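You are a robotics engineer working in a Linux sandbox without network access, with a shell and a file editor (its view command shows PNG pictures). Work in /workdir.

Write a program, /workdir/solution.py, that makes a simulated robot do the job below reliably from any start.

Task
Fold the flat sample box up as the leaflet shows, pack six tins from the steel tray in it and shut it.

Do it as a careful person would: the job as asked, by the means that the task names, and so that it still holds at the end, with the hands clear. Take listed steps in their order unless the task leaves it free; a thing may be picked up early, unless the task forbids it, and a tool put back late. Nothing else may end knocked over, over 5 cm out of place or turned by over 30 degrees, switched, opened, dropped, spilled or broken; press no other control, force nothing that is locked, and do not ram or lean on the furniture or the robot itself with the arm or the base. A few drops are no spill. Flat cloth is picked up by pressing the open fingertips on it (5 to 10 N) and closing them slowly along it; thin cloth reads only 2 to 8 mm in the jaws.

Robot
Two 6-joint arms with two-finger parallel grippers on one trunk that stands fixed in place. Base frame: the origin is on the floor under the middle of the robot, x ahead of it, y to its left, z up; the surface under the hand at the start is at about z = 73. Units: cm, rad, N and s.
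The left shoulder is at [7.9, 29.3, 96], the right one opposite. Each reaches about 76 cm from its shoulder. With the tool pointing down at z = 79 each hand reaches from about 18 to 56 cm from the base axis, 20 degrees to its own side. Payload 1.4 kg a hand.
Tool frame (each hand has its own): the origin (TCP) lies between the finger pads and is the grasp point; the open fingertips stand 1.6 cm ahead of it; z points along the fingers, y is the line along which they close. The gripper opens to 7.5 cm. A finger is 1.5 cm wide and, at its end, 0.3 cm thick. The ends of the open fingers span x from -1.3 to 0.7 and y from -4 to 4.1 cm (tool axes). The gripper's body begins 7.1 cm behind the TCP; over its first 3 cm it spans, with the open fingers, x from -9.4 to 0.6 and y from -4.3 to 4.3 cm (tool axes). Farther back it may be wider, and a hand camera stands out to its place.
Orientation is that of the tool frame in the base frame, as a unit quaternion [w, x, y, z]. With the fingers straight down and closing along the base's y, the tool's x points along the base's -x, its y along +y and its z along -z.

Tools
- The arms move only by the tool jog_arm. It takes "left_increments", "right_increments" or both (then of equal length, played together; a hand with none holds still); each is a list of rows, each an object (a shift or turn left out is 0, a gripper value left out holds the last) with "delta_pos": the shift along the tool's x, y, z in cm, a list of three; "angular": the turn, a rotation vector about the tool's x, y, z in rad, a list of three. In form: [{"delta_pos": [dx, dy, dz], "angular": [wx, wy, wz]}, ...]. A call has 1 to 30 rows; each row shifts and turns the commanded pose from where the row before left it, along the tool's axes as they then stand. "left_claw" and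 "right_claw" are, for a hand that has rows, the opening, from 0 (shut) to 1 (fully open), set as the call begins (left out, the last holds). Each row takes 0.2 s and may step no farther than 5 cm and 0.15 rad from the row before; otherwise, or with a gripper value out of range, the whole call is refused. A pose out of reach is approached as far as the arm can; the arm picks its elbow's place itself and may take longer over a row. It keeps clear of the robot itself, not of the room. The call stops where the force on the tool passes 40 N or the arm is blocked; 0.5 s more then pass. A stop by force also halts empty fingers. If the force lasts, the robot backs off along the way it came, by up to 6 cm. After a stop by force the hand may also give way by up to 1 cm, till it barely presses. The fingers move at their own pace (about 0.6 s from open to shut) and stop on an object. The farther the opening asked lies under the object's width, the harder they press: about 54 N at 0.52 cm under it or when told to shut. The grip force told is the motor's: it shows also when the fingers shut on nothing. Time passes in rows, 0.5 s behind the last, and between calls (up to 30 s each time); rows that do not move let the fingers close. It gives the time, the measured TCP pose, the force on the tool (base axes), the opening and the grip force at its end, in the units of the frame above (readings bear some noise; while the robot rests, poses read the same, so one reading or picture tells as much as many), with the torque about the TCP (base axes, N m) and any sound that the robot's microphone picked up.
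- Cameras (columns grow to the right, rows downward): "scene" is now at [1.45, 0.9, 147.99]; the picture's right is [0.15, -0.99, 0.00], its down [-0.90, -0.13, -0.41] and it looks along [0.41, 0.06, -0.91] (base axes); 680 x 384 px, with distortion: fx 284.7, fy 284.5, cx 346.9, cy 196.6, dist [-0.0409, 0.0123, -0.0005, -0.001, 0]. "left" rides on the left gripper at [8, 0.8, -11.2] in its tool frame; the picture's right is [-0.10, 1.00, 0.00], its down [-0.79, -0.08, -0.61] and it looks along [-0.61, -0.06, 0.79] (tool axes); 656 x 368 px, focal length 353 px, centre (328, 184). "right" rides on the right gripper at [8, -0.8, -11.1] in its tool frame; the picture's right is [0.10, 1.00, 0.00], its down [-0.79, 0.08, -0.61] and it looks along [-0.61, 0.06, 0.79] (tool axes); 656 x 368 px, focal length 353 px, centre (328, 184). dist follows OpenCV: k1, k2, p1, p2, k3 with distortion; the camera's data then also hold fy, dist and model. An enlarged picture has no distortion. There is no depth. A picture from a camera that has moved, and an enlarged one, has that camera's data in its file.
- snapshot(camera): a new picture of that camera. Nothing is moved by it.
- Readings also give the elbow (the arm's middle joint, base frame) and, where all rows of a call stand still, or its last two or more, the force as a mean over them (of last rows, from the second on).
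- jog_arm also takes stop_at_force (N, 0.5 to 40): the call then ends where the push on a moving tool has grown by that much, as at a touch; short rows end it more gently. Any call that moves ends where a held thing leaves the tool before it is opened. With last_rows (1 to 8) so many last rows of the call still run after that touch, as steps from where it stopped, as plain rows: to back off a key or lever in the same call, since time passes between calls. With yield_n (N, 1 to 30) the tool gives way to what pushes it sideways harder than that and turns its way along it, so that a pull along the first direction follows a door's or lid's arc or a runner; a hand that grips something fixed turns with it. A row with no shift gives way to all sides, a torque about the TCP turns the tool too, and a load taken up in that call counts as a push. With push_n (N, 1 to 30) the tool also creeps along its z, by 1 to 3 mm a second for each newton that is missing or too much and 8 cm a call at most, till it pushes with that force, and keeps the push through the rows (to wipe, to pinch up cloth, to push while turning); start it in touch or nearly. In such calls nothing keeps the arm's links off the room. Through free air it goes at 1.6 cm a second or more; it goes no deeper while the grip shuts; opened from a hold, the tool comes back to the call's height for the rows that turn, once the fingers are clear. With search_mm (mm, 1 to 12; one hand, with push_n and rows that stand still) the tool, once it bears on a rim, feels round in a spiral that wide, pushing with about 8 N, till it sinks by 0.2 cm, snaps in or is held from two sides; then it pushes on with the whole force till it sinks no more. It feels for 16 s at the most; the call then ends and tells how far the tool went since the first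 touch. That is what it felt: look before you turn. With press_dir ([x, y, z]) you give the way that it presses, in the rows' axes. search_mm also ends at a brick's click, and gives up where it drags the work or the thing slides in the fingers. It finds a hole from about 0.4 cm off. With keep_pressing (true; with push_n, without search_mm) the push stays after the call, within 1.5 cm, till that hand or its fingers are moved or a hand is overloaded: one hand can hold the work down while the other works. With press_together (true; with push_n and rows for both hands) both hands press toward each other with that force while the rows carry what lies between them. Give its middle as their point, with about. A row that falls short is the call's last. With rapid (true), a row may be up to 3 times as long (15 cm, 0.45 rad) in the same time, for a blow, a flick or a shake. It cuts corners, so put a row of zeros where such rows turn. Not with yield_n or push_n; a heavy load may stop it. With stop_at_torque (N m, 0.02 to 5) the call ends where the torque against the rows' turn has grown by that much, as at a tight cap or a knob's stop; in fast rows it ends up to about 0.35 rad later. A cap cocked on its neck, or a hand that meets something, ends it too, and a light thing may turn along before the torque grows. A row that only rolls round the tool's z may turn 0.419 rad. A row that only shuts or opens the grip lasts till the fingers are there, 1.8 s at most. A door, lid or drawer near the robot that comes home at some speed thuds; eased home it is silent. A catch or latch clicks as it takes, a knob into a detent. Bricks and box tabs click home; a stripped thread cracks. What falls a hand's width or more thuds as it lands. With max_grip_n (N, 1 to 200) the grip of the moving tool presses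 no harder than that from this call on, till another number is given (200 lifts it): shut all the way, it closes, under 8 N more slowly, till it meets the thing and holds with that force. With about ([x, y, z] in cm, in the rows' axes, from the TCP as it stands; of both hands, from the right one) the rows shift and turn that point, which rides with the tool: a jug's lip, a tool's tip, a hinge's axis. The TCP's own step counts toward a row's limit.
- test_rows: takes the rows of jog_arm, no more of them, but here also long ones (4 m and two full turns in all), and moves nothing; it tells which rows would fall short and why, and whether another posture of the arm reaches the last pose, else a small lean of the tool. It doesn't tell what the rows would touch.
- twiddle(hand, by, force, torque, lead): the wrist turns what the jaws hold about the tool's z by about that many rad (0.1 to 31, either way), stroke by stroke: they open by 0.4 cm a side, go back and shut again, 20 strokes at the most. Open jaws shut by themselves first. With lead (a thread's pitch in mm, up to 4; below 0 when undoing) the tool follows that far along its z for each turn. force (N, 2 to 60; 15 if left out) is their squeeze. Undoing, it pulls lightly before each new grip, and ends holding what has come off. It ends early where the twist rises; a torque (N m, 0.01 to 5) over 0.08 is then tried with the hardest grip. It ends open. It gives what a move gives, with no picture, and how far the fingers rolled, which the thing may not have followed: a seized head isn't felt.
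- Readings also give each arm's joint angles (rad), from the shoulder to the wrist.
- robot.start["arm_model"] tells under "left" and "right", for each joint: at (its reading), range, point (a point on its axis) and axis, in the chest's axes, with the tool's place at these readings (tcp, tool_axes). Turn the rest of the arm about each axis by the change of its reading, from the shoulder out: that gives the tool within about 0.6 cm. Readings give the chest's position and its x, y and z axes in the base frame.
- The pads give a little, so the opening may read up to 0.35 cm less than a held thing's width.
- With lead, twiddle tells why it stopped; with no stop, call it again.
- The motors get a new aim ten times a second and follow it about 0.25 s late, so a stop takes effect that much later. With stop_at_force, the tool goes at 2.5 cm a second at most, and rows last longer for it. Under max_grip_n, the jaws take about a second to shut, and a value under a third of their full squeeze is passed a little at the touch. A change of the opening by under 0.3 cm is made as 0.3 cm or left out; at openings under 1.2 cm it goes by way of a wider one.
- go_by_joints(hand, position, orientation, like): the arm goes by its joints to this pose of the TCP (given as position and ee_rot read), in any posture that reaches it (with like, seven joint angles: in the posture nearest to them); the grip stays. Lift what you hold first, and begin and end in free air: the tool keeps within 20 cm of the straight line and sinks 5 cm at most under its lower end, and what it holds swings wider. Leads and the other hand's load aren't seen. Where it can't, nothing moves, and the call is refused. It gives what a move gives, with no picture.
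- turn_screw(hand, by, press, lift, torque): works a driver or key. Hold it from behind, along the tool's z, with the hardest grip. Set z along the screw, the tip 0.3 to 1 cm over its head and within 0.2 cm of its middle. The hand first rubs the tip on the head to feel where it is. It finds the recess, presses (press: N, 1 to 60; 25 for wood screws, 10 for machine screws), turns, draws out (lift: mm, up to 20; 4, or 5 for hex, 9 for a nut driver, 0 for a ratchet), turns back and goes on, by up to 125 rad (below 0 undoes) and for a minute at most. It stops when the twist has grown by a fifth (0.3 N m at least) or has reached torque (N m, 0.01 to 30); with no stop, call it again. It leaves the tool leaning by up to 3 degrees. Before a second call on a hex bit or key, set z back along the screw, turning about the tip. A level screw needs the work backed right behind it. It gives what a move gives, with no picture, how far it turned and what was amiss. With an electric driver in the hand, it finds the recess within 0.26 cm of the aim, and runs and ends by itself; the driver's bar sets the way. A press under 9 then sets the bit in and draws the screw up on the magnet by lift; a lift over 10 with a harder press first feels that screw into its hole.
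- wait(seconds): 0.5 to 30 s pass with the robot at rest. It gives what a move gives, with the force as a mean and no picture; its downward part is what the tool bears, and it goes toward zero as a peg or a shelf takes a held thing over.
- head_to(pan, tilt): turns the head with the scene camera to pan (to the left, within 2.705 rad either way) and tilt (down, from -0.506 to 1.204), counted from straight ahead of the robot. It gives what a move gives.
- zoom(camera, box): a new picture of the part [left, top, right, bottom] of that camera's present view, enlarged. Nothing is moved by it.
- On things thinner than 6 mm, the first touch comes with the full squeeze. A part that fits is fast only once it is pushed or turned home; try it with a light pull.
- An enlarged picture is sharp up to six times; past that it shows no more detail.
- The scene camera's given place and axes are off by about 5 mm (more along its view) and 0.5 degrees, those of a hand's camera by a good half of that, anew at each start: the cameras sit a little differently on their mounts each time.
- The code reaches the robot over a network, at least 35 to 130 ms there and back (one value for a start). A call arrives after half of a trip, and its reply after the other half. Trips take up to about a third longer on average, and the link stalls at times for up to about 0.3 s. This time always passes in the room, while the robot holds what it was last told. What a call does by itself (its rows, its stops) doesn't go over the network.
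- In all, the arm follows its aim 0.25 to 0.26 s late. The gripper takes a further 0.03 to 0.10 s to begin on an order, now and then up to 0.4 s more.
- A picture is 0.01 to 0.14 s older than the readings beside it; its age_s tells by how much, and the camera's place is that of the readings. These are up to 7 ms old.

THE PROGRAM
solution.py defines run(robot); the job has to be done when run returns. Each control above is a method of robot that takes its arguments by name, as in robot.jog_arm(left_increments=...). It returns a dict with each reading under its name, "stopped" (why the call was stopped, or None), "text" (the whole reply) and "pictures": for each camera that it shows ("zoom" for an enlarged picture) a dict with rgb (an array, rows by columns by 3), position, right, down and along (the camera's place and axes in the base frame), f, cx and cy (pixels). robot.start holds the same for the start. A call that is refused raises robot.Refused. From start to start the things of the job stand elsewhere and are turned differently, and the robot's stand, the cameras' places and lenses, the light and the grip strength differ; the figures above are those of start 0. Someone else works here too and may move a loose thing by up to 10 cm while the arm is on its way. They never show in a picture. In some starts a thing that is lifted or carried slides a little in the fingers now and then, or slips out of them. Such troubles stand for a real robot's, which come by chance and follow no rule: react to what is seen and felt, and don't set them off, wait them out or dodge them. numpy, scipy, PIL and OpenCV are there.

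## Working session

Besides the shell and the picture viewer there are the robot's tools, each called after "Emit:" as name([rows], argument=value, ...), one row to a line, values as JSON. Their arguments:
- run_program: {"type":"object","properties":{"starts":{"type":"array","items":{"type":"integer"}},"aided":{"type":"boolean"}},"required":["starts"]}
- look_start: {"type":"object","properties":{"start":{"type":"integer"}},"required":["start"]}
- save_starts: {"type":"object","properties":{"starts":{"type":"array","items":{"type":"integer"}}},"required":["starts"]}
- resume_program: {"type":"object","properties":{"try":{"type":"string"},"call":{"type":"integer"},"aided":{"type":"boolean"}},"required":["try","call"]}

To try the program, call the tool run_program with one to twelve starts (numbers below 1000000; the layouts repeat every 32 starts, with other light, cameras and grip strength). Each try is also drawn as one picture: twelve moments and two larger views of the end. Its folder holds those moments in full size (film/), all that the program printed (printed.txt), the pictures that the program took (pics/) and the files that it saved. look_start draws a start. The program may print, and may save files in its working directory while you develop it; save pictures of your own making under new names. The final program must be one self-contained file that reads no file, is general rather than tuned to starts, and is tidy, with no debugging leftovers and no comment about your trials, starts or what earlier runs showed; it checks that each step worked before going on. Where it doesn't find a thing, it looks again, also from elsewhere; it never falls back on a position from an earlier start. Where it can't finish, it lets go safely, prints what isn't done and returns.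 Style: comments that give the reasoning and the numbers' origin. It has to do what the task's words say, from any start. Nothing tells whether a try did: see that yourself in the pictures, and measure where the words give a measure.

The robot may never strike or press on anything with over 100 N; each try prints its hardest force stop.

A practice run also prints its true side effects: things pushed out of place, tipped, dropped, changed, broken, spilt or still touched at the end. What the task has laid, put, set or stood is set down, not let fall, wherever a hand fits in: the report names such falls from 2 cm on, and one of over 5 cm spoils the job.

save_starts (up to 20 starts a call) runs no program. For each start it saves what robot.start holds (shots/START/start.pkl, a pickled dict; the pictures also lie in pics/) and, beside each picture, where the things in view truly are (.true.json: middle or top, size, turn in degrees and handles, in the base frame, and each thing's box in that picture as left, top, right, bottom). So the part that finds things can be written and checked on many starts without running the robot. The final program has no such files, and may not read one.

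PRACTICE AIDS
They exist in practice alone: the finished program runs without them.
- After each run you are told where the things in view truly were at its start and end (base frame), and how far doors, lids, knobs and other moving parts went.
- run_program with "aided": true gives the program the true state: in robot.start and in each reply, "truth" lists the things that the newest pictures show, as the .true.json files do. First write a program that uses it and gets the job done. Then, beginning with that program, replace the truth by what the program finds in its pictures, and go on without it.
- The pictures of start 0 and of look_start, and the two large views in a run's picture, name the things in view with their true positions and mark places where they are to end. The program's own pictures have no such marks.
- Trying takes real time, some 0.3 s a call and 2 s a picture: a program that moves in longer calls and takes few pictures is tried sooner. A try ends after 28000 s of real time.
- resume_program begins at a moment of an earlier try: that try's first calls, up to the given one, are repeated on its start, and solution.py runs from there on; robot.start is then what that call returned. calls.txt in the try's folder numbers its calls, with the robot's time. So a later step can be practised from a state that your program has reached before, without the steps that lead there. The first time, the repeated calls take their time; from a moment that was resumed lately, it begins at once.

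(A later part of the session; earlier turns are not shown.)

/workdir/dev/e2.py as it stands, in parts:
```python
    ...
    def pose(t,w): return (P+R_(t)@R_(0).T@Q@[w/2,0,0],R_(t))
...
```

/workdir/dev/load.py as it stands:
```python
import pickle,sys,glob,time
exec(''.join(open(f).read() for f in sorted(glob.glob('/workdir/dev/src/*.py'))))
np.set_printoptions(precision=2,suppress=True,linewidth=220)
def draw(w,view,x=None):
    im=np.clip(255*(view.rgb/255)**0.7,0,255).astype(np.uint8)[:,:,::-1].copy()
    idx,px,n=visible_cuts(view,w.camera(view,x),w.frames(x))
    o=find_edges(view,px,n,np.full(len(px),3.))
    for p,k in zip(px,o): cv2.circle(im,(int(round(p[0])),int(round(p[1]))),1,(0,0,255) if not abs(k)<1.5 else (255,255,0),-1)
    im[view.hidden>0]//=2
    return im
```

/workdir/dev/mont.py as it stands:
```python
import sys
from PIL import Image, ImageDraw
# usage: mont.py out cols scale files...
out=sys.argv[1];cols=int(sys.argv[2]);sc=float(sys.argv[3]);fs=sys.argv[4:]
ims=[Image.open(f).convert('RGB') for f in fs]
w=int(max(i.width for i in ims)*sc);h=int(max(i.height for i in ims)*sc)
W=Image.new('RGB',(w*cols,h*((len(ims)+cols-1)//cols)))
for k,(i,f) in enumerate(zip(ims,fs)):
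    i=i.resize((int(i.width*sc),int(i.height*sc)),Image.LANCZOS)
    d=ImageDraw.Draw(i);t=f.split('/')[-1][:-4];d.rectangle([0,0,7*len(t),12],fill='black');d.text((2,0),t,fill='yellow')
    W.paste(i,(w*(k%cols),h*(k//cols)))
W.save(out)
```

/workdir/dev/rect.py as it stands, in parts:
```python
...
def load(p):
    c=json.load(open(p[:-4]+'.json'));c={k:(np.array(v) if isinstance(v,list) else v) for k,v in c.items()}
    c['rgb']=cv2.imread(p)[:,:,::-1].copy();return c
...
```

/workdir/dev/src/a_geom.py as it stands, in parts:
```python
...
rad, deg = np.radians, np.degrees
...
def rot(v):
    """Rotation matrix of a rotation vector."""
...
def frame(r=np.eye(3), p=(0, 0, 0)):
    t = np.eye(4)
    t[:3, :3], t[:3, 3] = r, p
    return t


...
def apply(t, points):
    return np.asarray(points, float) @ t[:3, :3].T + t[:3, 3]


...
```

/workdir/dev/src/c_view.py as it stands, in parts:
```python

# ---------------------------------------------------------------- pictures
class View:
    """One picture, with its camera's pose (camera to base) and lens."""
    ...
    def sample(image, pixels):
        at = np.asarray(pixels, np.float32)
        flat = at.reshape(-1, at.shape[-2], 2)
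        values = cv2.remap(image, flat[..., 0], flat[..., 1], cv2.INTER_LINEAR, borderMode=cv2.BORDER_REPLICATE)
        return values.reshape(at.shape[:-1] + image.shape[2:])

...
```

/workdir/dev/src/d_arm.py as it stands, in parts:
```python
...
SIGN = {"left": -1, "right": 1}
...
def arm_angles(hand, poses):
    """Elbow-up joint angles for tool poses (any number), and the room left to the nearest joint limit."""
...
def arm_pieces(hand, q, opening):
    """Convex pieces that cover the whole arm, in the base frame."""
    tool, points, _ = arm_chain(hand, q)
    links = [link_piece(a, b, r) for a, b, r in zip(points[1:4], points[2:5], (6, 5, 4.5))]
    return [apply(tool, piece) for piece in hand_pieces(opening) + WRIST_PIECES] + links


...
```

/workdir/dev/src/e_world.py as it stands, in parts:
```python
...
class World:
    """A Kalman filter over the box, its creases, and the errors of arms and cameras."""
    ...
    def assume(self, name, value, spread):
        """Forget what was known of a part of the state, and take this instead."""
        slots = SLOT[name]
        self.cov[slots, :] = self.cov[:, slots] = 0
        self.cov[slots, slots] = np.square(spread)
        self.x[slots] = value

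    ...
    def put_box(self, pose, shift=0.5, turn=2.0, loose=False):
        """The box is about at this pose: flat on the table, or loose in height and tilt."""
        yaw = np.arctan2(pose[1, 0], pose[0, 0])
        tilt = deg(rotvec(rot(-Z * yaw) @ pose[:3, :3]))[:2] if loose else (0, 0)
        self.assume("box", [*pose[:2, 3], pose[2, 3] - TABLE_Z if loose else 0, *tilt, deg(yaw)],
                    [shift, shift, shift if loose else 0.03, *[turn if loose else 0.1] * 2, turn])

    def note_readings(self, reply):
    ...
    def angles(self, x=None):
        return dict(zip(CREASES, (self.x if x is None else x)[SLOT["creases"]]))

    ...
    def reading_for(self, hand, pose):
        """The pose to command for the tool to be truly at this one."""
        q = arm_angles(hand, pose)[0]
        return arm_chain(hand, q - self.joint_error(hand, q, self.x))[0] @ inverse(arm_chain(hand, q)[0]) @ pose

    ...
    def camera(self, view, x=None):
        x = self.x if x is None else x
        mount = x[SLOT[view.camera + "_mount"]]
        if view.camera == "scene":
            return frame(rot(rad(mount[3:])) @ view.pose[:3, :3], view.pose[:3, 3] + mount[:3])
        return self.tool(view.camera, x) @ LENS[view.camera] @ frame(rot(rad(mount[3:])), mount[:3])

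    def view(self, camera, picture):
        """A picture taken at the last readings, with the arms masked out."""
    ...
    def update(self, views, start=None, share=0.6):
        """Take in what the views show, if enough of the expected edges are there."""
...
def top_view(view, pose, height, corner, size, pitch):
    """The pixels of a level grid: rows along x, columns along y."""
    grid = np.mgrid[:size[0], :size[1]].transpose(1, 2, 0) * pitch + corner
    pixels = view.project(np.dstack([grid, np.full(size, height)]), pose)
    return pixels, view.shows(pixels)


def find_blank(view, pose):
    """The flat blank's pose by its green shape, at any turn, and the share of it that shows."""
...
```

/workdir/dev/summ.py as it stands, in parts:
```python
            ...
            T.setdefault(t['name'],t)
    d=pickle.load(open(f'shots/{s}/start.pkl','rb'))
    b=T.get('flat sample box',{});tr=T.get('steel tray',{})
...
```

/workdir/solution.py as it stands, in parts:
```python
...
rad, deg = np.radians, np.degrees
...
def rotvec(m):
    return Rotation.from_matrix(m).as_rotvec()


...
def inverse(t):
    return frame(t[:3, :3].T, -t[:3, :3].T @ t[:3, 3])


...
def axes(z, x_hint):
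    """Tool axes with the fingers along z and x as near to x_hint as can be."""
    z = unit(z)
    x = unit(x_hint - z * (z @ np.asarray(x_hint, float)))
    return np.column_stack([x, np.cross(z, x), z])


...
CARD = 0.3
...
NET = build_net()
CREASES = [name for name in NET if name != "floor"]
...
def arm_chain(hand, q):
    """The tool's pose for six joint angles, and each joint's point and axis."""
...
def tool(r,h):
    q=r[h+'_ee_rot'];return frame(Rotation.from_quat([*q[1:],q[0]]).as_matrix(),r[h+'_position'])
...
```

```bash
cd /workdir; python3 dev/mont.py /tmp/m.png 3 0.6 runs/004_start3/pics/*zoom.png; ls runs/004_start3/pics/*zoom.png; python3 -c "
from PIL import Image; print(Image.open('/tmp/m.png').size)"
```

```text
runs/004_start3/pics/005_zoom.png
runs/004_start3/pics/006_zoom.png
runs/004_start3/pics/007_zoom.png
runs/004_start3/pics/008_zoom.png
runs/004_start3/pics/009_zoom.png
runs/004_start3/pics/010_zoom.png
runs/004_start3/pics/011_zoom.png
runs/004_start3/pics/012_zoom.png
runs/004_start3/pics/013_zoom.png
runs/004_start3/pics/014_zoom.png
runs/004_start3/pics/015_zoom.png
runs/004_start3/pics/016_zoom.png
runs/004_start3/pics/017_zoom.png
(1224, 1155)
```

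View /tmp/m.png

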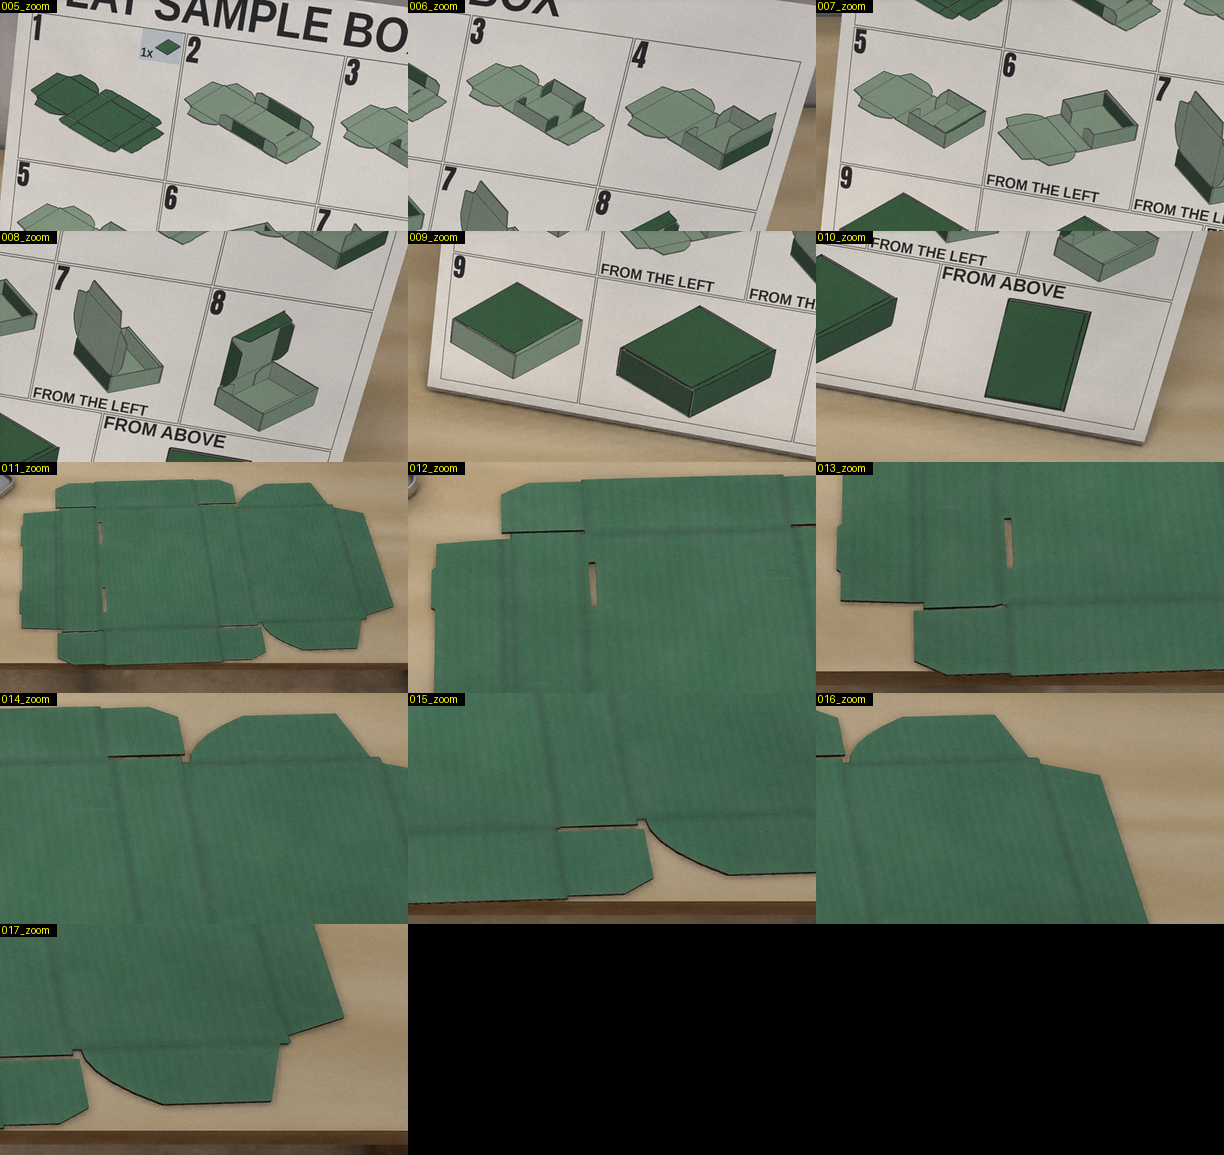

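```bash
cd /workdir; cat > dev/top.py <<'E'
exec(open('/workdir/dev/load.py').read())
ims=[]
for s in map(int,sys.argv[1:]):
    st=pickle.load(open(f'shots/{s}/start.pkl','rb'))
    v=View('scene',st['pictures']['scene'])
    px,sh=top_view(v,v.pose,73,np.array([0,-75.]),(250,325),0.4)
    im=(v.sample(v.rgb,px)*sh[...,None]).astype(np.uint8)[::-1,::-1,::-1].copy()
    for x in range(0,100,20): cv2.line(im,(0,249-int(x/.4)),(8,249-int(x/.4)),(0,255,255),1)
    cv2.circle(im,(324-int(75/.4),249),4,(0,0,255),-1)
    cv2.putText(im,str(s),(10,15),0,0.6,(0,255,255),2);ims.append(im)
while len(ims)%4: ims.append(ims[0]*0)
cv2.imwrite('/tmp/m.png',np.vstack([np.hstack(ims[i:i+4]) for i in range(0,len(ims),4)]))
E
python3 dev/top.py 0 1 4 7 8 10 11 13 14 19 20 21 26 27 28 30
```

```text
(no output)
```

View /tmp/m.png

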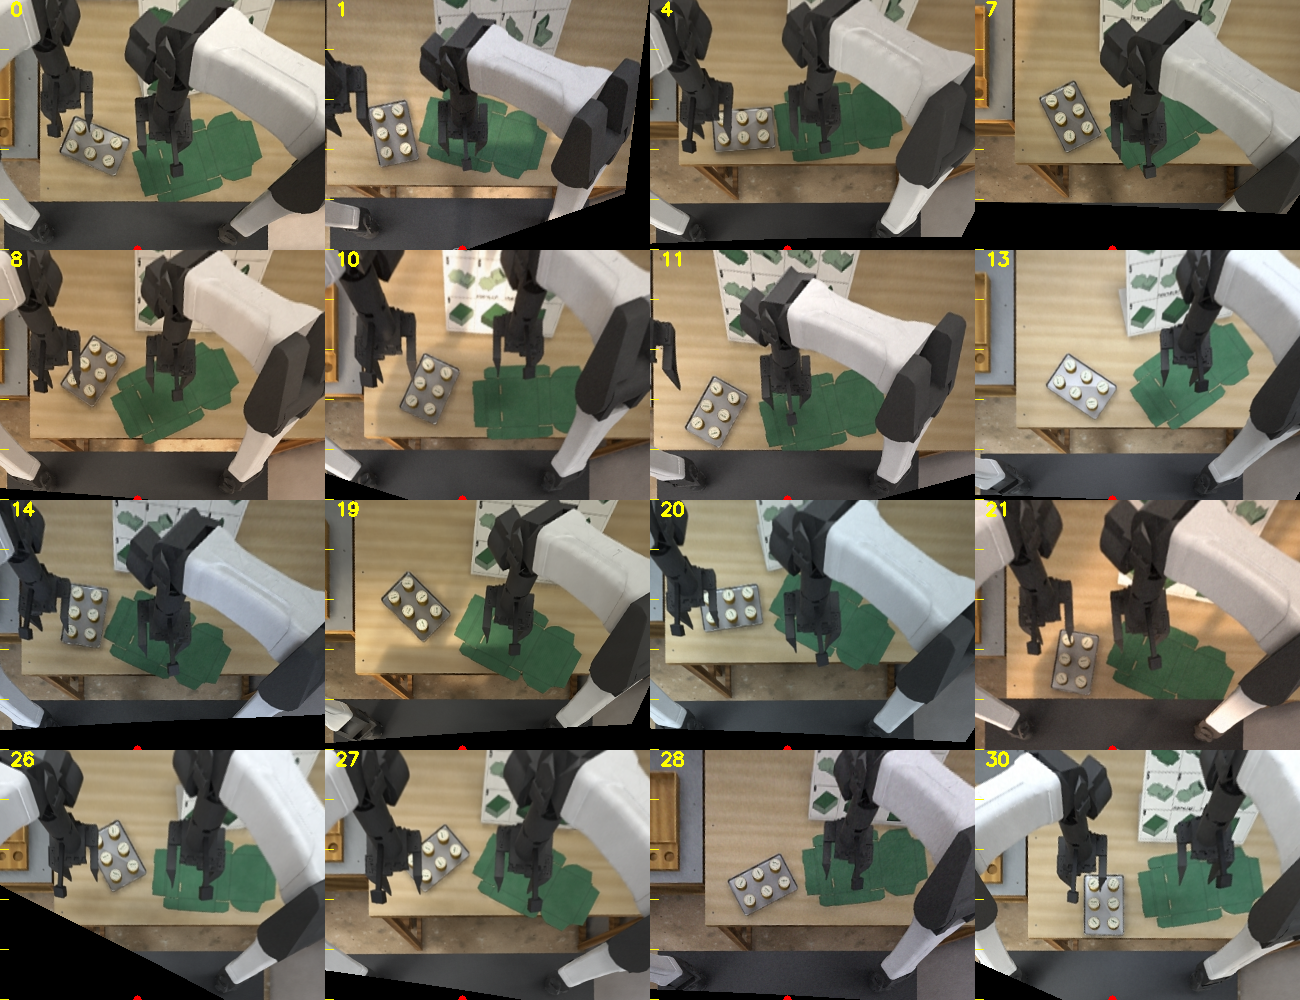

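```bash
cd /workdir
cat > dev/reach.py <<'E'
exec(open('/workdir/dev/load.py').read())
def pinch(p,out,phi,w,flip,d):
    z=-np.cos(phi)*Z+np.sin(phi)*out;yo=np.cos(phi)*out+np.sin(phi)*Z
    y=flip*yo;R=np.column_stack([np.cross(y,z),y,z])
    return frame(R,p-d*out+w/2*yo-1.6*z)
def ok(hand,p,out,pm=45):
    best=-9
    for flip in (1,-1):
        P=np.array([pinch(p,out,rad(f),7,flip,2.3) for f in (-2,20,pm)]+[frame(np.eye(3),[0,0,7])@pinch(p,out,0,7,flip,2.3),pinch(p,out,0,7.4,flip,6),pinch(p,out,rad(25),6,flip,6)])
        q,room=arm_angles(hand,P);r=room.min()
        for qq in q:
            pts=np.vstack(arm_pieces(hand,qq,7)[4:8])
            if (pts[:,0]<13.5).any(): r=min(r,-0.01)
        best=max(best,r)
    return best
if __name__=='__main__':
  for x in (30,35,40,45,50):
    print('box x',x,'  yaw:',*['%5d'%a for a in range(-90,46,15)])
    for y in (0,-10,-20,-30):
        row=[]
        for yaw in range(-90,46,15):
            B=frame(rot(Z*rad(yaw)),[x,y,73.3]);s=''
            for nm,pt,o in (('n',[-9.65,0,0],-X),('f',[9.65,0,0],X),('F',[0,12.56,0],Y),('w',[-9.2,-21,0],-X),('W',[9.2,-21,0],X),('L',[0,-26.9,0],-Y)):
                s+=nm if max(ok(h,apply(B,pt),B[:3,:3]@o) for h in SIGN)>0.05 else '.'
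            row.append(s)
        print('   y %4d     '%y,*row)
E
python3 dev/reach.py
```

```text
box x 30   yaw:   -90   -75   -60   -45   -30   -15     0    15    30    45
   y    0      nfF... nfF... .fF... .fF... .fF... .fF.W. .fF.WL .fFwWL .f.wWL .f..WL
   y  -10      nfF... nfF... .fF... .fF... .fF... .fF.W. .fF.WL .fFwWL .f.wWL .f..WL
   y  -20      nfF... nfF... .fF... .fF... .fF... .fF.W. .fF.WL .fFwWL .f.wWL .f.wWL
   y  -30      nfF... nfF... .fF... .fF... .fF... .fF.W. .fF.WL .fFwWL .f.wWL .f.wWL
box x 35   yaw:   -90   -75   -60   -45   -30   -15     0    15    30    45
   y    0      ...... nf.... nfF... nfF... nfF.W. nfF.WL ..FwWL nf.wWL nfF.WL nfF...
   y  -10      nfF... nfF... nfF... nfF... nfF.W. nfF.WL nfFwWL nfFwWL nfF.WL nfF...
   y  -20      nfF... nfF... nfF... nfF... nfF.W. nfF.WL nfFwWL nfFwWL nfF.WL nfF...
   y  -30      nfF... nfF... nfF... nfF... nfF.W. nfF.WL nfFwWL nfF.WL nfF..L nfF..L
box x 40   yaw:   -90   -75   -60   -45   -30   -15     0    15    30    45
   y    0      ...... ...... .f.... nf..W. ..F.WL ..FwWL ...wWL ....WL ...... nfF...
   y  -10      nfF... nf.... nf.... nf..W. nfF.WL nf.wWL .fFwWL .fF.WL .fF..L .fF...
   y  -20      nfF... nfF... nfF... nfF.W. nfF.WL nfFwWL nfFwWL nfF.WL nfF... nfF...
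   y  -30      nfF... nfF... nfF... nfF.W. nfF.WL nfFwWL nfF.WL nfF... nfF... nfF...
box x 45   yaw:   -90   -75   -60   -45   -30   -15     0    15    30    45
   y    0      ...wW. ....W. ....W. ....WL ...wWL ...wWL ....WL .....L ...... ......
   y  -10      ...... nf.... nf..W. n...WL ...wWL ...wWL ....WL .....L ..F... ..F...
   y  -20      nf.... nf.... nf..W. nfF.WL .f.wWL .fFwWL .fF.WL .fF... .fF... .fF...
   y  -30      nf.... nfF... nfF.W. nf..WL .fFwWL .fF.WL .fF..L .fF... .fF... nfF...
box x 50   yaw:   -90   -75   -60   -45   -30   -15     0    15    30    45
   y    0      ...wWL ...wWL ...wWL ...wWL ...wWL ....WL ...... ...... ...... ......
   y  -10      ...wWL ...wWL ...wWL ...wWL ...wWL ....WL .....L ...... ...... ......
   y  -20      .f.wWL nf.wWL n..wWL ...wWL ...wWL ....WL .....L ..F... ..F... ......
   y  -30      nf.wWL nf.wWL ...wWL ...wWL .f..WL .....L ..F... ..F... .fF... ......
```

```bash
cd /workdir; cat > dev/src/f_rig.py <<'E'


# ---------------------------------------------------------------- moving and looking
class Trouble(Exception):
    """A step did not go as it should."""


def shifted(pose, by):
    return frame(pose[:3, :3], pose[:3, 3] + by)


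def between(a, b, share):
    turn = rot(share * rotvec(a[:3, :3].T @ b[:3, :3]))
    return frame(a[:3, :3] @ turn, a[:3, 3] + share * (b[:3, 3] - a[:3, 3]))


def gap_between(a, b):
    """Distance and angle between two poses."""
    return np.linalg.norm(b[:3, 3] - a[:3, 3]), np.linalg.norm(rotvec(a[:3, :3].T @ b[:3, :3]))


def read_pose(reply, hand):
    return frame(Rotation.from_quat(np.roll(reply[hand + "_ee_rot"], -1)).as_matrix(), reply[hand + "_position"])


OPEN = 7.5
TIP = 1.6  # the fingertips' lead over the TCP
STIFFNESS = np.array([80.0, 80.0, 80.0, 10.0, 10.0, 10.0])  # N m per rad


class Rig:
    """The robot's calls in terms of true poses, and the world model kept up with them."""

    def __init__(self, robot):
        self.robot, self.world = robot, World()
        self.last = robot.start
        self.world.note_readings(self.last)
        self.aim = {hand: read_pose(self.last, hand) for hand in HANDS}  # as commanded

    def call(self, name, **arguments):
        reply = getattr(self.robot, name)(**arguments)
        if "left_position" in reply:
            self.last = reply
            self.world.note_readings(reply)
        return reply

    def command(self, hand, pose, push=None, at=None):
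        """What to command for the tool to be at this pose while it pushes with a force at a point."""
        reading = self.world.reading_for(hand, pose)
        if push is None:
            return reading
        q = arm_angles(hand, reading)[0]
        unloaded, points, joint_axes = arm_chain(hand, q)
        at = apply(pose, TIP * Z) if at is None else at
        torque = np.sum(joint_axes * np.cross(at - points, push), 1) / 100
        return arm_chain(hand, q + torque / STIFFNESS)[0] @ inverse(unloaded) @ reading

    def play(self, paths, speed, **options):
        """Run through commanded poses, both hands in step, at about speed cm/s."""
        paths = {hand: [self.aim[hand], *path] for hand, path in paths.items()}
        legs = max(map(len, paths.values())) - 1
        rows = {hand: [path[0]] for hand, path in paths.items()}
        for leg in range(legs):
            ends = {hand: (path[min(leg, len(path) - 1)], path[min(leg + 1, len(path) - 1)]) for hand, path in paths.items()}
            shift, turn = np.max([gap_between(*pair) for pair in ends.values()], 0)
            count = int(max(1, np.ceil(max(shift, 8 * turn) / (0.2 * speed)), np.ceil(max(shift / 4.5, turn / 0.14))))
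            for hand, pair in ends.items():
                rows[hand] += [between(*pair, (k + 1) / count) for k in range(count)]
        total = max(map(len, rows.values())) - 1
        for first in range(0, total, 30):
            steps = {hand + "_increments": [{"delta_pos": d[:3, 3].tolist(), "angular": rotvec(d[:3, :3]).tolist()}
                                            for d in (inverse(a) @ b for a, b in zip(poses[first:first + 30], poses[first + 1:]))]
                     for hand, poses in rows.items()}
            reply = self.call("jog_arm", **steps, **options)
            cut_short = reply["stopped"] or "out of reach" in reply["text"] or "short" in reply["text"]
            for hand in rows:
                self.aim[hand] = read_pose(reply, hand) if cut_short else rows[hand][min(first + 30, total)]
            if cut_short:
                raise Trouble(reply["stopped"] or "a pose was out of reach")
        return reply

    def move(self, hand, poses, speed=10, opening=None, grip=None, push=None):
        options = {} if opening is None else {hand + "_claw": float(np.clip(opening / OPEN, 0, 1))}
        if grip is not None:
            options["max_grip_n"] = grip
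        return self.play({hand: [self.command(hand, pose, push) for pose in np.reshape(poses, (-1, 4, 4))]}, speed, **options)

    def set_jaws(self, hand, opening, grip=None, rows=3):
        options = {hand + "_claw": float(np.clip(opening / OPEN, 0, 1)), **({} if grip is None else {"max_grip_n": grip})}
        return self.play({hand: [self.aim[hand]] * rows}, 10, **options)

    def jump(self, hand, pose):
        """Through free air, by the joints."""
        target = self.command(hand, pose)
        reply = self.call("go_by_joints", hand=hand, position=target[:3, 3].tolist(),
                          orientation=np.roll(Rotation.from_matrix(target[:3, :3]).as_quat(), 1).tolist(),
                          like=np.insert(arm_angles(hand, target)[0], 2, 0).tolist())
        self.aim[hand] = read_pose(reply, hand) if reply["stopped"] else target
        if reply["stopped"]:
            raise Trouble(reply["stopped"])

    def snap(self, camera):
        return self.world.view(camera, self.call("snapshot", camera=camera)["pictures"][camera])
E
cat > dev/lab.py <<'E'

import pickle
np.set_printoptions(precision=2,suppress=True,linewidth=250)
SHORT={'right side':'near','left side':'far','right front ear':'near front ear','right back ear':'near back ear','left front ear':'far front ear','left back ear':'far back ear','front wall':'front','wall top':'rim','inner wall':'inner','back wall':'back','lid':'lid','lid flap':'flap','right lid wing':'near wing','left lid wing':'far wing'}
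LOG=open('log.txt','w');REC=[];NC=[0]
def log(*a): print(NC[0],*a,file=LOG,flush=True)
def ff(v,n=1): return ','.join('%.*f'%(n,x) for x in np.ravel(v))
def truth_of(r):
    tr=r.get('truth',[]);ang={SHORT.get(t['name'][16:],t['name']):t['now'] for t in tr if 'now' in t}
    t=[t for t in tr if t['name']=='flat sample box']
    return ang,(frame(rot([0,0,rad(t[0]['yaw']+180)]),[*t[0]['centre'][:2],73]) if t else None)
_call=Rig.call;_play=Rig.play
def call(s,name,**kw):
    r=_call(s,name,**kw);NC[0]+=1
    if 'truth' in r and 'pictures' in r and r['pictures']:
        s.tang,B=truth_of(r)
        if B is not None: s.tbox=B
    ex=[l for l in r['text'].split('\n') if l and not l.startswith(('left_','right_','chest','head','t:')) and 'allow a turn' not in l and 'so far' not in l]
    if ex and name in('jog_arm','go_by_joints'): log('TEXT',ex)
    return r
def play(s,paths,speed,**kw):
    try: return _play(s,paths,speed,**kw)
    finally:
        REC.append(({h:s.aim[h] for h in HANDS},{k:v for k,v in s.last.items() if k not in('pictures','truth','text')}))
        for h in paths: show(s,h)
def show(s,h):
    r=s.last;B=s.world.box();T=inverse(B)@s.world.tool(h);R=B[:3,:3]
    log(h[0],'tip',ff(apply(T,TIP*Z)),'z',ff(T[:3,2],2),'e',ff((read_pose(r,h)[:3,3]-s.aim[h][:3,3])@R),'F',ff(np.array(r[h+'_wrist_force'])@R,0),'M',ff(np.array(r[h+'_moment'])@R,2),'w',r[h+'_grip_width'],round(r[h+'_gripper_force']))
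Rig.call=call;Rig.play=play
def yaw_of(B): return deg(np.arctan2(B[1,0],B[0,0]))
def tell(s,tag,good=None):
    w=s.world;a=w.angles();t=getattr(s,'tang',{})
    log('LOOK',tag,good,'' if good is None else '%d/%d'%(len(w.found),len(w.expected)),'box',ff(w.x[SLOT['box']]),'true',ff([*s.tbox[:2,3],yaw_of(s.tbox)]) if hasattr(s,'tbox') else '',{k:(round(float(a[k])),t.get(k)) for k in a if abs(a[k])>1.5 or abs(t.get(k,0))>1.5})
def cheat(s,spread=2):
    for k,v in s.tang.items():
        if k in CREASES and abs(v-s.world.angles()[k])>0.7: s.world.assume(k,v,spread)
def see(s,cam,tag='',shift=0,fit=True):
    v=s.snap(cam)
    if hasattr(s,'tang'): cheat(s)
    if shift: s.world.put_box(s.tbox if hasattr(s,'tbox') else s.world.box(),shift,3*shift)
    tell(s,tag,s.world.update([v]) if fit else None);return v
def save(s):
    pickle.dump(REC,open('rec.pkl','wb'));w=s.world
    log('STATE',repr(w.x.round(3).tolist()));np.savez('world.npz',x=w.x,cov=w.cov)
DOWN=np.diag([-1.,1,-1])
def park(s,hands=HANDS):
    P={'left':frame(rot([0,0,.3])@DOWN,[30,38,96]),'right':frame(DOWN,[34,-44,96])}
    s.play({h:[s.command(h,P[h])] for h in hands},20)
def begin(robot):
    s=Rig(robot);park(s);s.call('head_to',pan=-0.2,tilt=1.1)
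    v=s.snap('scene');pose,score=find_blank(v,s.world.camera(v));s.world.put_box(pose,0.7,3)
    tell(s,'start %.2f'%score,s.world.update([v]));return s
def calibrate(s,h):
    B=s.world.box()
    for p,z,x in (([0,-8,14],[0.1,0,-1],-X),([0,-4,12],[0,0.3,-1],-Y),([2,-4,12],[0.4,0,-1],Y)):
        T=B@frame(axes(z,x),p)
        if arm_angles(h,T)[1]>0.05: s.jump(h,T);see(s,h,'cal')
    log('offsets',ff(s.world.x[SLOT[h+'_offset']]))
def run(robot):
    S=[]
    try: main(robot,S)
    finally:
        if S: save(S[0])
E
cat > dev/mk.sh <<'E'
#!/bin/bash
# experiment build: dev/mk.sh e8
cd /workdir; cat dev/src/*.py dev/lab.py dev/$1.py > solution.py; python3 -m pyflakes solution.py 2>/dev/null | head; python3 -c "import ast;ast.parse(open('solution.py').read())"
E
cat > dev/e8.py <<'E'
def pinch_pose(B,name,along,d,phi,w,flip,up=0.0):
    P=NET[name];out=P.outward;phi=rad(phi)
    z=-np.cos(phi)*Z+np.sin(phi)*out;yo=np.cos(phi)*out+np.sin(phi)*Z;y=flip*yo
    anchor=P.pivot+along*P.axis-d*out+(CARD/2+up)*Z
    return B@frame(np.column_stack([np.cross(y,z),y,z]),anchor+w/2*yo-TIP*z),apply(B,anchor)
def main(robot,S):
    s=begin(robot);S.append(s);h='right';w=s.world
    calibrate(s,h)
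    name='far';L=4.97;d=2.1
    flip=max((1,-1),key=lambda f:min(arm_angles(h,pinch_pose(w.box(),name,0,d,p,7,f)[0])[1] for p in (0,45)))
    pp=lambda phi,wd,up=0,d=d:pinch_pose(w.box(),name,0,d,phi,wd,flip,up)
    s.jump(h,pp(-2.3,7.5,6)[0]);see(s,h,'above')
    s.move(h,pp(-2.3,7.5,1.5)[0],opening=7.5);see(s,h,'near')
    s.move(h,pp(-2.3,7.5,0.5)[0],speed=3);see(s,h,'near2')
    for n in (4,8,14,22):
        T,a=pp(-2.3,7.5)
        s.play({h:[s.command(h,T,-n*Z,a+(apply(T,TIP*Z)-a)*4/n)]},2.5)
    see(s,h,'pressed',fit=False)
    s.set_jaws(h,6.0,grip=14,rows=5);see(s,h,'closed',fit=False)
    for p0,p1 in ((0,15),(15,30),(30,45)):
        path=[]
        for phi in np.linspace(p0,p1,4)[1:]:
            wd=d*np.cos(rad(phi))+np.sqrt(L*L-(0.15+d*np.sin(rad(phi)))**2)
            T,a=pp(phi,wd);path.append(s.command(h,T,-20*Z,a))
        s.play({h:path},6,right_claw=4/7.5);see(s,h,'phi %d'%p1,fit=False)
    s.set_jaws(h,7.5);s.move(h,pp(20,7.5,6)[0]);see(s,h,'free',0.5)
E
dev/mk.sh e8
```

```text
(no output)
```

Emit:
run_program(starts=[10], aided=true)

```text
start 10: the program crashed; ended at 18 s after 18 calls; force stops 1, the hardest at 42 N; side effects: none; picture: runs/022_start10/film.png
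truly, at the start (base frame, cm): flat sample box middle [38.3, -23.4, 73.1], turned -177.0 degrees; tin middle [41.4, 8.4, 74.5], turned 61.0 degrees; flat sample box inside top [38.3, -23.5, 73.3], turned -177.0 degrees; tin middle [51.5, 12.2, 74.5], turned 38.0 degrees; tin middle [37.7, 18.5, 74.5], turned 130.0 degrees; tin middle [48.3, 5.3, 74.5], turned 15.0 degrees; tin middle [44.6, 15.3, 74.5], turned 84.0 degrees; tin middle [34.5, 11.6, 74.5], turned 107.0 degrees; flat sample box front wall middle [37.8, -13.3, 73.1], turned to -0.0 degrees (shut 90.0, open 0.0); flat sample box wall top middle [37.7, -10.5, 73.1], turned to -0.0 degrees (shut 90.0, open 0.0); flat sample box inner wall middle [37.5, -7.7, 73.1], turned to -0.0 degrees (shut 90.0, open 0.0); flat sample box right front ear middle [25.7, -13.8, 73.1], turned to -0.0 degrees (shut 90.0, open 0.0); flat sample box right side middle [26.2, -24.0, 73.1], turned to 0.0 degrees (shut 90.0, open 0.0); flat sample box left front ear middle [49.9, -12.5, 73.1], turned to -0.0 degrees (shut 90.0, open 0.0); flat sample box left side middle [50.4, -22.8, 73.1], turned to 0.0 degrees (shut 90.0, open 0.0); flat sample box back wall middle [38.8, -33.5, 73.1], turned to -0.0 degrees (shut 90.0, open 0.0)
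truly, at the end (base frame, cm): flat sample box middle [38.3, -23.4, 73.1], turned -177.0 degrees; tin middle [41.4, 8.4, 74.5], turned 61.0 degrees; flat sample box inside top [38.3, -23.5, 73.3], turned -177.0 degrees; tin middle [51.5, 12.2, 74.5], turned 38.0 degrees; tin middle [37.7, 18.5, 74.5], turned 130.0 degrees; tin middle [48.3, 5.3, 74.5], turned 15.0 degrees; tin middle [44.6, 15.3, 74.5], turned 84.0 degrees; tin middle [34.5, 11.6, 74.5], turned 107.0 degrees; flat sample box left side middle [50.4, -22.8, 73.1], turned to 0.0 degrees (shut 90.0, open 0.0); flat sample box left back ear middle [50.9, -32.8, 73.1], turned to 0.0 degrees (shut 90.0, open 0.0); flat sample box left front ear middle [49.9, -12.5, 73.1], turned to -0.0 degrees (shut 90.0, open 0.0); flat sample box back wall middle [38.8, -33.5, 73.1], turned to -0.0 degrees (shut 90.0, open 0.0); flat sample box front wall middle [37.8, -13.3, 73.1], turned to -0.0 degrees (shut 90.0, open 0.0); flat sample box wall top middle [37.7, -10.5, 73.1], turned to -0.0 degrees (shut 90.0, open 0.0); flat sample box inner wall middle [37.5, -7.7, 73.1], turned to -0.0 degrees (shut 90.0, open 0.0); flat sample box lid middle [39.3, -43.1, 73.1], turned to 0.0 degrees (shut 90.0, open 0.0)
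truly, parts that move: flat sample box front wall turns from 90 (shut) to 0 (open) degrees: -0 at the start, -0 to -0 on the way, -0 at the end; flat sample box wall top turns from 90 (shut) to 0 (open) degrees: -0 at the start, -0 to -0 on the way, -0 at the end; flat sample box inner wall turns from 90 (shut) to 0 (open) degrees: -0 at the start, -0 to -0 on the way, -0 at the end; flat sample box right front ear turns from 90 (shut) to 0 (open) degrees: -0 at the start, -0 to -0 on the way, -0 at the end; flat sample box right side turns from 90 (shut) to 0 (open) degrees: 0 at the start, 0 to 0 on the way, 0 at the end; flat sample box left front ear turns from 90 (shut) to 0 (open) degrees: -0 at the start, -0 to -0 on the way, -0 at the end; flat sample box left side turns from 90 (shut) to 0 (open) degrees: 0 at the start, 0 to 0 on the way, 0 at the end; flat sample box back wall turns from 90 (shut) to 0 (open) degrees: -0 at the start, -0 to -0 on the way, -0 at the end
Traceback (most recent call last):
  File "solution.py", line 769, in run
    try: main(robot,S)
         ~~~~^^^^^^^^^
  File "solution.py", line 788, in main
    s.play({h:[s.command(h,T,-n*Z,a+(apply(T,TIP*Z)-a)*4/n)]},2.5)
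    ~~~~~~^^^^^^^^^^^^^^^^^^^^^^^^^^^^^^^^^^^^^^^^^^^^^^^^^^^^^^^^
  File "solution.py", line 730, in play
    try: return _play(s,paths,speed,**kw)
                ~~~~~^^^^^^^^^^^^^^^^^^^^
  File "solution.py", line 684, in play
    raise Trouble(reply["stopped"] or "a pose was out of reach")
<run_path>.Trouble: stopped in row 4 (right hand): the force on the tool passed its limit at 42 N (the readings are from after the stop); the commanded pose is now the measured one
```

```bash
cd /workdir; cut -c1-260 runs/022_start10/log.txt | grep -v STATE; cat > dev/fitk.py <<'E'
exec(open('/workdir/dev/load.py').read())
for f in sys.argv[1:]:
    for aim,r in pickle.load(open(f,'rb')):
        for h in ('right',):
            q=np.delete(r[h+'_joint angles'],2);qc=arm_angles(h,aim[h])[0];qr=arm_angles(h,read_pose(r,h))[0]
            T,p,a=arm_chain(h,q)
            tau=np.sum(a*np.cross(T[:3,3]-p,r[h+'_wrist_force']),1)/100+a@r[h+'_moment']
            print('dq',deg(qc-qr),'tau',-tau,'K',(-tau/(qc-qr)).round())
E
python3 dev/fitk.py runs/022_start10/rec.pkl
```

```text
1 l tip 29.8,37.9,21.3 z -0.00,0.00,-1.00 e -0.2,-0.1,-0.2 F -2,-1,-2 M 0.00,-0.02,0.01 w 7.49 0
1 r tip 34.0,-43.9,21.4 z 0.01,-0.00,-1.00 e -0.0,0.1,-0.0 F -5,3,-2 M -0.08,-0.04,-0.06 w 7.49 0
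3 LOOK start 0.86 True 244/245 box 38.8,-22.6,-0.0,0.0,0.0,2.7 true 38.3,-23.4,3.0 {}
5 LOOK cal True 115/122 box 38.4,-22.8,-0.0,0.0,-0.0,2.6 true 38.3,-23.4,3.0 {}
7 LOOK cal True 102/102 box 38.3,-23.0,-0.0,0.0,-0.0,2.6 true 38.3,-23.4,3.0 {}
9 LOOK cal True 125/125 box 38.2,-23.0,-0.0,0.0,-0.0,2.6 true 38.3,-23.4,3.0 {}
9 offsets 0.3,0.7,-0.9,2.0,0.3,0.6
11 LOOK above True 69/90 box 37.9,-23.2,-0.0,0.0,-0.0,2.7 true 38.3,-23.4,3.0 {}
12 r tip 11.3,-0.1,1.8 z -0.04,0.00,-1.00 e 0.1,-0.0,0.2 F -1,0,3 M -0.04,0.03,-0.03 w 7.49 0
13 LOOK near True 41/56 box 37.8,-23.2,-0.0,0.0,-0.0,2.7 true 38.3,-23.4,3.0 {}
14 r tip 11.2,-0.1,0.9 z -0.04,0.00,-1.00 e -0.0,-0.0,0.2 F -3,-0,1 M 0.02,0.02,-0.02 w 7.49 0
15 LOOK near2 True 41/48 box 37.9,-23.2,-0.0,0.0,-0.0,2.7 true 38.3,-23.4,3.0 {}
16 r tip 10.9,-0.1,0.1 z -0.05,-0.00,-1.00 e 0.4,-0.2,1.0 F -0,2,18 M 0.17,-0.56,0.09 w 7.46 0
17 r tip 10.8,-0.1,-0.2 z -0.06,-0.01,-1.00 e 0.4,-0.4,1.8 F -5,4,28 M 0.22,-0.95,0.14 w 7.42 0
18 TEXT ['stopped in row 4 (right hand): the force on the tool passed its limit at 42 N (the readings are from after the stop); the commanded pose is now the measured one']
18 r tip 10.9,-0.1,0.1 z -0.05,-0.03,-1.00 e 0.0,0.0,0.0 F -2,2,16 M 0.13,-0.51,0.12 w 7.49 0
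dq [-0.11  0.42 -0.61  0.51 -0.04 -0.46] tau [-0.1  -0.51 -1.73 -1.16  0.11 -0.19] K [  50.  -70.  163. -131. -143.   23.]
dq [ 0.06  0.01  0.41 -0.45  0.11 -0.1 ] tau [-0.07  1.14  0.23 -0.39 -0.11 -0.09] K [ -61. 8076.   32.   49.  -60.   53.]
dq [ 0.06  0.19  0.27 -0.64  0.1  -0.11] tau [ 0.08 -0.16 -0.81 -0.69  0.01 -0.14] K [  78.  -48. -170.   62.    3.   76.]
dq [ 0.01  1.25  0.14 -0.56 -0.96 -0.09] tau [-1.11  8.27  4.39  0.36 -0.31  0.07] K [-12649.    379.   1835.    -37.     19.    -43.]
dq [-0.21  1.68  0.98 -2.24 -2.27 -0.43] tau [-1.95 11.69  4.99 -0.55 -0.41 -0.12] K [540. 398. 292.  14.  10.  17.]
dq [0. 0. 0. 0. 0. 0.] tau [-1.07  6.97  3.18 -0.16 -0.33 -0.  ] K [-inf  inf  inf -inf -inf -inf]/workdir/dev/fitk.py:8: RuntimeWarning: divide by zero encountered in divide
  print('dq',deg(qc-qr),'tau',-tau,'K',(-tau/(qc-qr)).round())
```

```bash
cd /workdir; sed -i 's/^STIFFNESS = .*/STIFFNESS = np.array([300.0, 380.0, 290.0, 13.0, 11.0, 12.0])  # N m per rad/' dev/src/f_rig.py; sed -i 's/pp(-2.3,/pp(-2.0,/g' dev/e8.py; dev/mk.sh e8; cat > dev/l.sh <<'E'
#!/bin/bash
# print the newest run's log from line $1
d=$(ls -d /workdir/runs/* | tail -1); grep -v STATE $d/log.txt | awk -v n=${1:-0} '$1>=n' | cut -c1-${2:-250}
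E
chmod +x dev/l.sh
```

```text
(no output)
```

Emit:
run_program(starts=[10], aided=true)

```text
start 10: the program ran to its end; ended at 33 s after 31 calls; force stops 0; side effects: none; picture: runs/023_start10/film.png
truly, at the start (base frame, cm): flat sample box middle [38.3, -23.4, 73.1], turned -177.0 degrees; tin middle [41.4, 8.4, 74.5], turned 61.0 degrees; flat sample box inside top [38.3, -23.5, 73.3], turned -177.0 degrees; tin middle [51.5, 12.2, 74.5], turned 38.0 degrees; tin middle [37.7, 18.5, 74.5], turned 130.0 degrees; tin middle [48.3, 5.3, 74.5], turned 15.0 degrees; tin middle [44.6, 15.3, 74.5], turned 84.0 degrees; tin middle [34.5, 11.6, 74.5], turned 107.0 degrees; flat sample box front wall middle [37.8, -13.3, 73.1], turned to -0.0 degrees (shut 90.0, open 0.0); flat sample box wall top middle [37.7, -10.5, 73.1], turned to -0.0 degrees (shut 90.0, open 0.0); flat sample box inner wall middle [37.5, -7.7, 73.1], turned to -0.0 degrees (shut 90.0, open 0.0); flat sample box right front ear middle [25.7, -13.8, 73.1], turned to -0.0 degrees (shut 90.0, open 0.0); flat sample box right side middle [26.2, -24.0, 73.1], turned to 0.0 degrees (shut 90.0, open 0.0); flat sample box left front ear middle [49.9, -12.5, 73.1], turned to -0.0 degrees (shut 90.0, open 0.0); flat sample box left side middle [50.4, -22.8, 73.1], turned to 0.0 degrees (shut 90.0, open 0.0); flat sample box back wall middle [38.8, -33.5, 73.1], turned to -0.0 degrees (shut 90.0, open 0.0)
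truly, at the end (base frame, cm): flat sample box middle [36.2, -23.8, 73.1], turned -175.0 degrees; tin middle [41.4, 8.4, 74.5], turned 61.0 degrees; flat sample box inside top [36.2, -24.0, 73.3], turned -175.0 degrees; tin middle [51.5, 12.2, 74.5], turned 38.0 degrees; tin middle [37.7, 18.5, 74.5], turned 130.0 degrees; tin middle [48.3, 5.3, 74.5], turned 15.0 degrees; tin middle [44.6, 15.3, 74.5], turned 84.0 degrees; tin middle [34.5, 11.6, 74.5], turned 107.0 degrees; flat sample box left side middle [48.2, -22.7, 73.9], turned to 16.8 degrees (shut 90.0, open 0.0); flat sample box left back ear middle [49.0, -32.8, 73.9], turned to 0.1 degrees (shut 90.0, open 0.0); flat sample box left front ear middle [47.2, -12.5, 73.9], turned to 0.0 degrees (shut 90.0, open 0.0); flat sample box back wall middle [37.1, -33.9, 73.2], turned to 0.0 degrees (shut 90.0, open 0.0); flat sample box front wall middle [35.3, -13.7, 73.2], turned to 0.1 degrees (shut 90.0, open 0.0); flat sample box wall top middle [35.1, -10.9, 73.2], turned to -0.0 degrees (shut 90.0, open 0.0); flat sample box left lid wing middle [49.0, -42.8, 73.2], turned to 0.0 degrees (shut 90.0, open 0.0); flat sample box inner wall middle [34.8, -8.2, 73.2], turned to -0.0 degrees (shut 90.0, open 0.0)
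truly, parts that move: flat sample box front wall turns from 90 (shut) to 0 (open) degrees: -0 at the start, -0 to 0.1 on the way, 0.1 at the end; flat sample box wall top turns from 90 (shut) to 0 (open) degrees: -0 at the start, -0 to -0 on the way, -0 at the end; flat sample box inner wall turns from 90 (shut) to 0 (open) degrees: -0 at the start, -0 to -0 on the way, -0 at the end; flat sample box right front ear turns from 90 (shut) to 0 (open) degrees: -0 at the start, -0 to -0 on the way, -0 at the end; flat sample box right side turns from 90 (shut) to 0 (open) degrees: 0 at the start, 0 to 0 on the way, 0 at the end; flat sample box left front ear turns from 90 (shut) to 0 (open) degrees: -0 at the start, -0 to -0 on the way, 0 at the end; flat sample box left side turns from 90 (shut) to 0 (open) degrees: 0 at the start, 0 to 24.5 on the way, 16.8 at the end; flat sample box back wall turns from 90 (shut) to 0 (open) degrees: -0 at the start, -0 to 0.1 on the way, 0 at the end
```

```bash
cd /workdir; dev/l.sh 14; python3 dev/fitk.py runs/023_start10/rec.pkl 2>/dev/null | tail -11
```

```text
14 r tip 11.2,0.0,0.9 z -0.03,0.00,-1.00 e -0.1,-0.0,0.2 F 0,-0,1 M 0.03,0.04,-0.02 w 7.49 0
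15 LOOK near2 True 35/45 box 37.9,-23.2,-0.0,0.0,-0.0,2.7 true 38.3,-23.4,3.0 {}
16 r tip 11.1,0.1,0.2 z -0.04,0.00,-1.00 e 0.0,-0.1,0.4 F 2,1,6 M 0.06,-0.23,0.04 w 7.49 0
17 r tip 11.1,0.1,0.1 z -0.04,0.01,-1.00 e -0.2,-0.4,0.6 F -6,-0,10 M 0.04,-0.26,0.06 w 7.49 0
18 r tip 11.2,0.2,0.1 z -0.03,0.01,-1.00 e -0.4,-0.7,0.9 F 1,0,14 M 0.08,-0.47,0.04 w 7.46 0
19 r tip 11.1,0.2,0.0 z -0.04,0.01,-1.00 e -0.8,-1.1,1.4 F -2,-0,21 M 0.03,-0.59,0.11 w 7.46 0
20 LOOK pressed None  box 37.9,-23.2,-0.0,0.0,-0.0,2.7 true 38.3,-23.4,3.0 {}
21 r tip 11.3,0.3,0.0 z -0.03,0.01,-1.00 e -0.7,-1.1,1.4 F 1,1,19 M -0.10,0.82,-0.06 w 6.88 10
22 LOOK closed None  box 37.9,-23.2,-0.0,0.0,-0.0,2.7 true 38.4,-23.4,3.0 {}
23 r tip 10.9,0.4,1.1 z 0.26,0.02,-0.97 e 2.1,-0.5,1.5 F 2,-0,19 M 0.01,0.85,-0.15 w 6.72 9
24 LOOK phi 15 None  box 37.9,-23.2,-0.0,0.0,-0.0,2.7 true 38.4,-23.4,3.0 {'far': (24, 24.5)}
25 r tip 10.0,0.4,1.5 z 0.49,0.03,-0.87 e 3.8,-0.1,2.5 F 4,1,12 M -0.13,0.23,-0.14 w 5.34 0
26 LOOK phi 30 None  box 37.9,-23.2,-0.0,0.0,-0.0,2.7 true 38.2,-23.4,3.0 {'far': (17, 16.8)}
27 r tip 8.8,0.5,1.4 z 0.67,0.04,-0.74 e 4.4,0.5,3.6 F 5,-1,12 M 0.05,-0.01,-0.00 w 4.0 0
28 LOOK phi 45 None  box 37.9,-23.2,-0.0,0.0,-0.0,2.7 true 38.1,-23.4,3.0 {'far': (17, 16.8)}
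29 r tip 9.9,0.5,2.6 z 0.71,0.03,-0.70 e 5.3,0.5,4.6 F 0,1,23 M 0.03,0.45,-0.00 w 7.33 0
30 r tip 11.0,0.0,7.7 z 0.34,-0.00,-0.94 e -0.1,0.0,0.1 F -6,-2,1 M 0.04,-0.04,-0.03 w 7.49 0
31 LOOK free True 49/51 box 35.8,-23.6,0.0,0.0,-0.0,4.8 true 36.2,-23.8,5.0 {'far': (17, 16.8)}
dq [ 0.01  0.48 -0.37  0.06  0.06 -0.35] tau [ 0.03  0.45  0.23 -0.02 -0.01 -0.02] K [155.  54. -36. -21.  -9.   3.]
dq [-0.03  0.46  0.07 -0.49 -0.5  -0.1 ] tau [-0.39  3.46  2.48  0.76 -0.16  0.14] K [ 762.  427. 2140.  -90.   18.  -83.]
dq [ 0.03  0.62  0.12 -1.24 -1.03 -0.22] tau [-0.35  2.96  0.   -1.31 -0.19 -0.21] K [-670.  276.    1.   61.   11.   54.]
dq [-0.06  1.04 -0.07 -2.13 -2.2  -0.27] tau [ 0.02  6.73  3.91  0.64 -0.63  0.1 ] K [  -23.   371. -3024.   -17.    16.   -22.]
dq [-0.12  1.4   0.22 -3.91 -3.42 -0.54] tau [-0.12  9.12  4.27 -0.12 -0.9   0.03] K [  55.  372. 1121.    2.   15.   -3.]
dq [-0.16  1.46  0.06 -3.59 -3.56 -0.66] tau [-0.1   7.51  3.65 -0.68 -0.63 -0.03] K [  37.  295. 3272.   11.   10.    2.]
dq [-0.06  0.98  1.02  1.97 -3.68  0.71] tau [ 0.41  7.33  4.53  0.7  -0.83  0.15] K [-372.  429.  255.   20.   13.   12.]
dq [ 0.12  1.06  0.28  8.01 -3.49  2.  ] tau [-0.13  5.41  4.4   1.88 -0.63  0.35] K [-59. 293. 902.  13.  10.  10.]
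dq [ 0.13  0.78  0.48 11.12 -2.84  2.72] tau [ 0.48  5.47  4.54  2.58 -0.7   0.48] K [214. 403. 539.  13.  14.  10.]
dq [-0.02  1.05  0.65 13.59 -4.34  3.37] tau [-0.46  8.51  5.26  3.27 -0.86  0.7 ] K [1262.  464.  466.   14.   11.   12.]
dq [-0.15  0.26 -0.25  0.09 -0.18 -0.01] tau [ 0.38 -0.38 -1.86 -1.2  -0.16 -0.26] K [-149.  -84.  422. -725.   52. 1415.]
```

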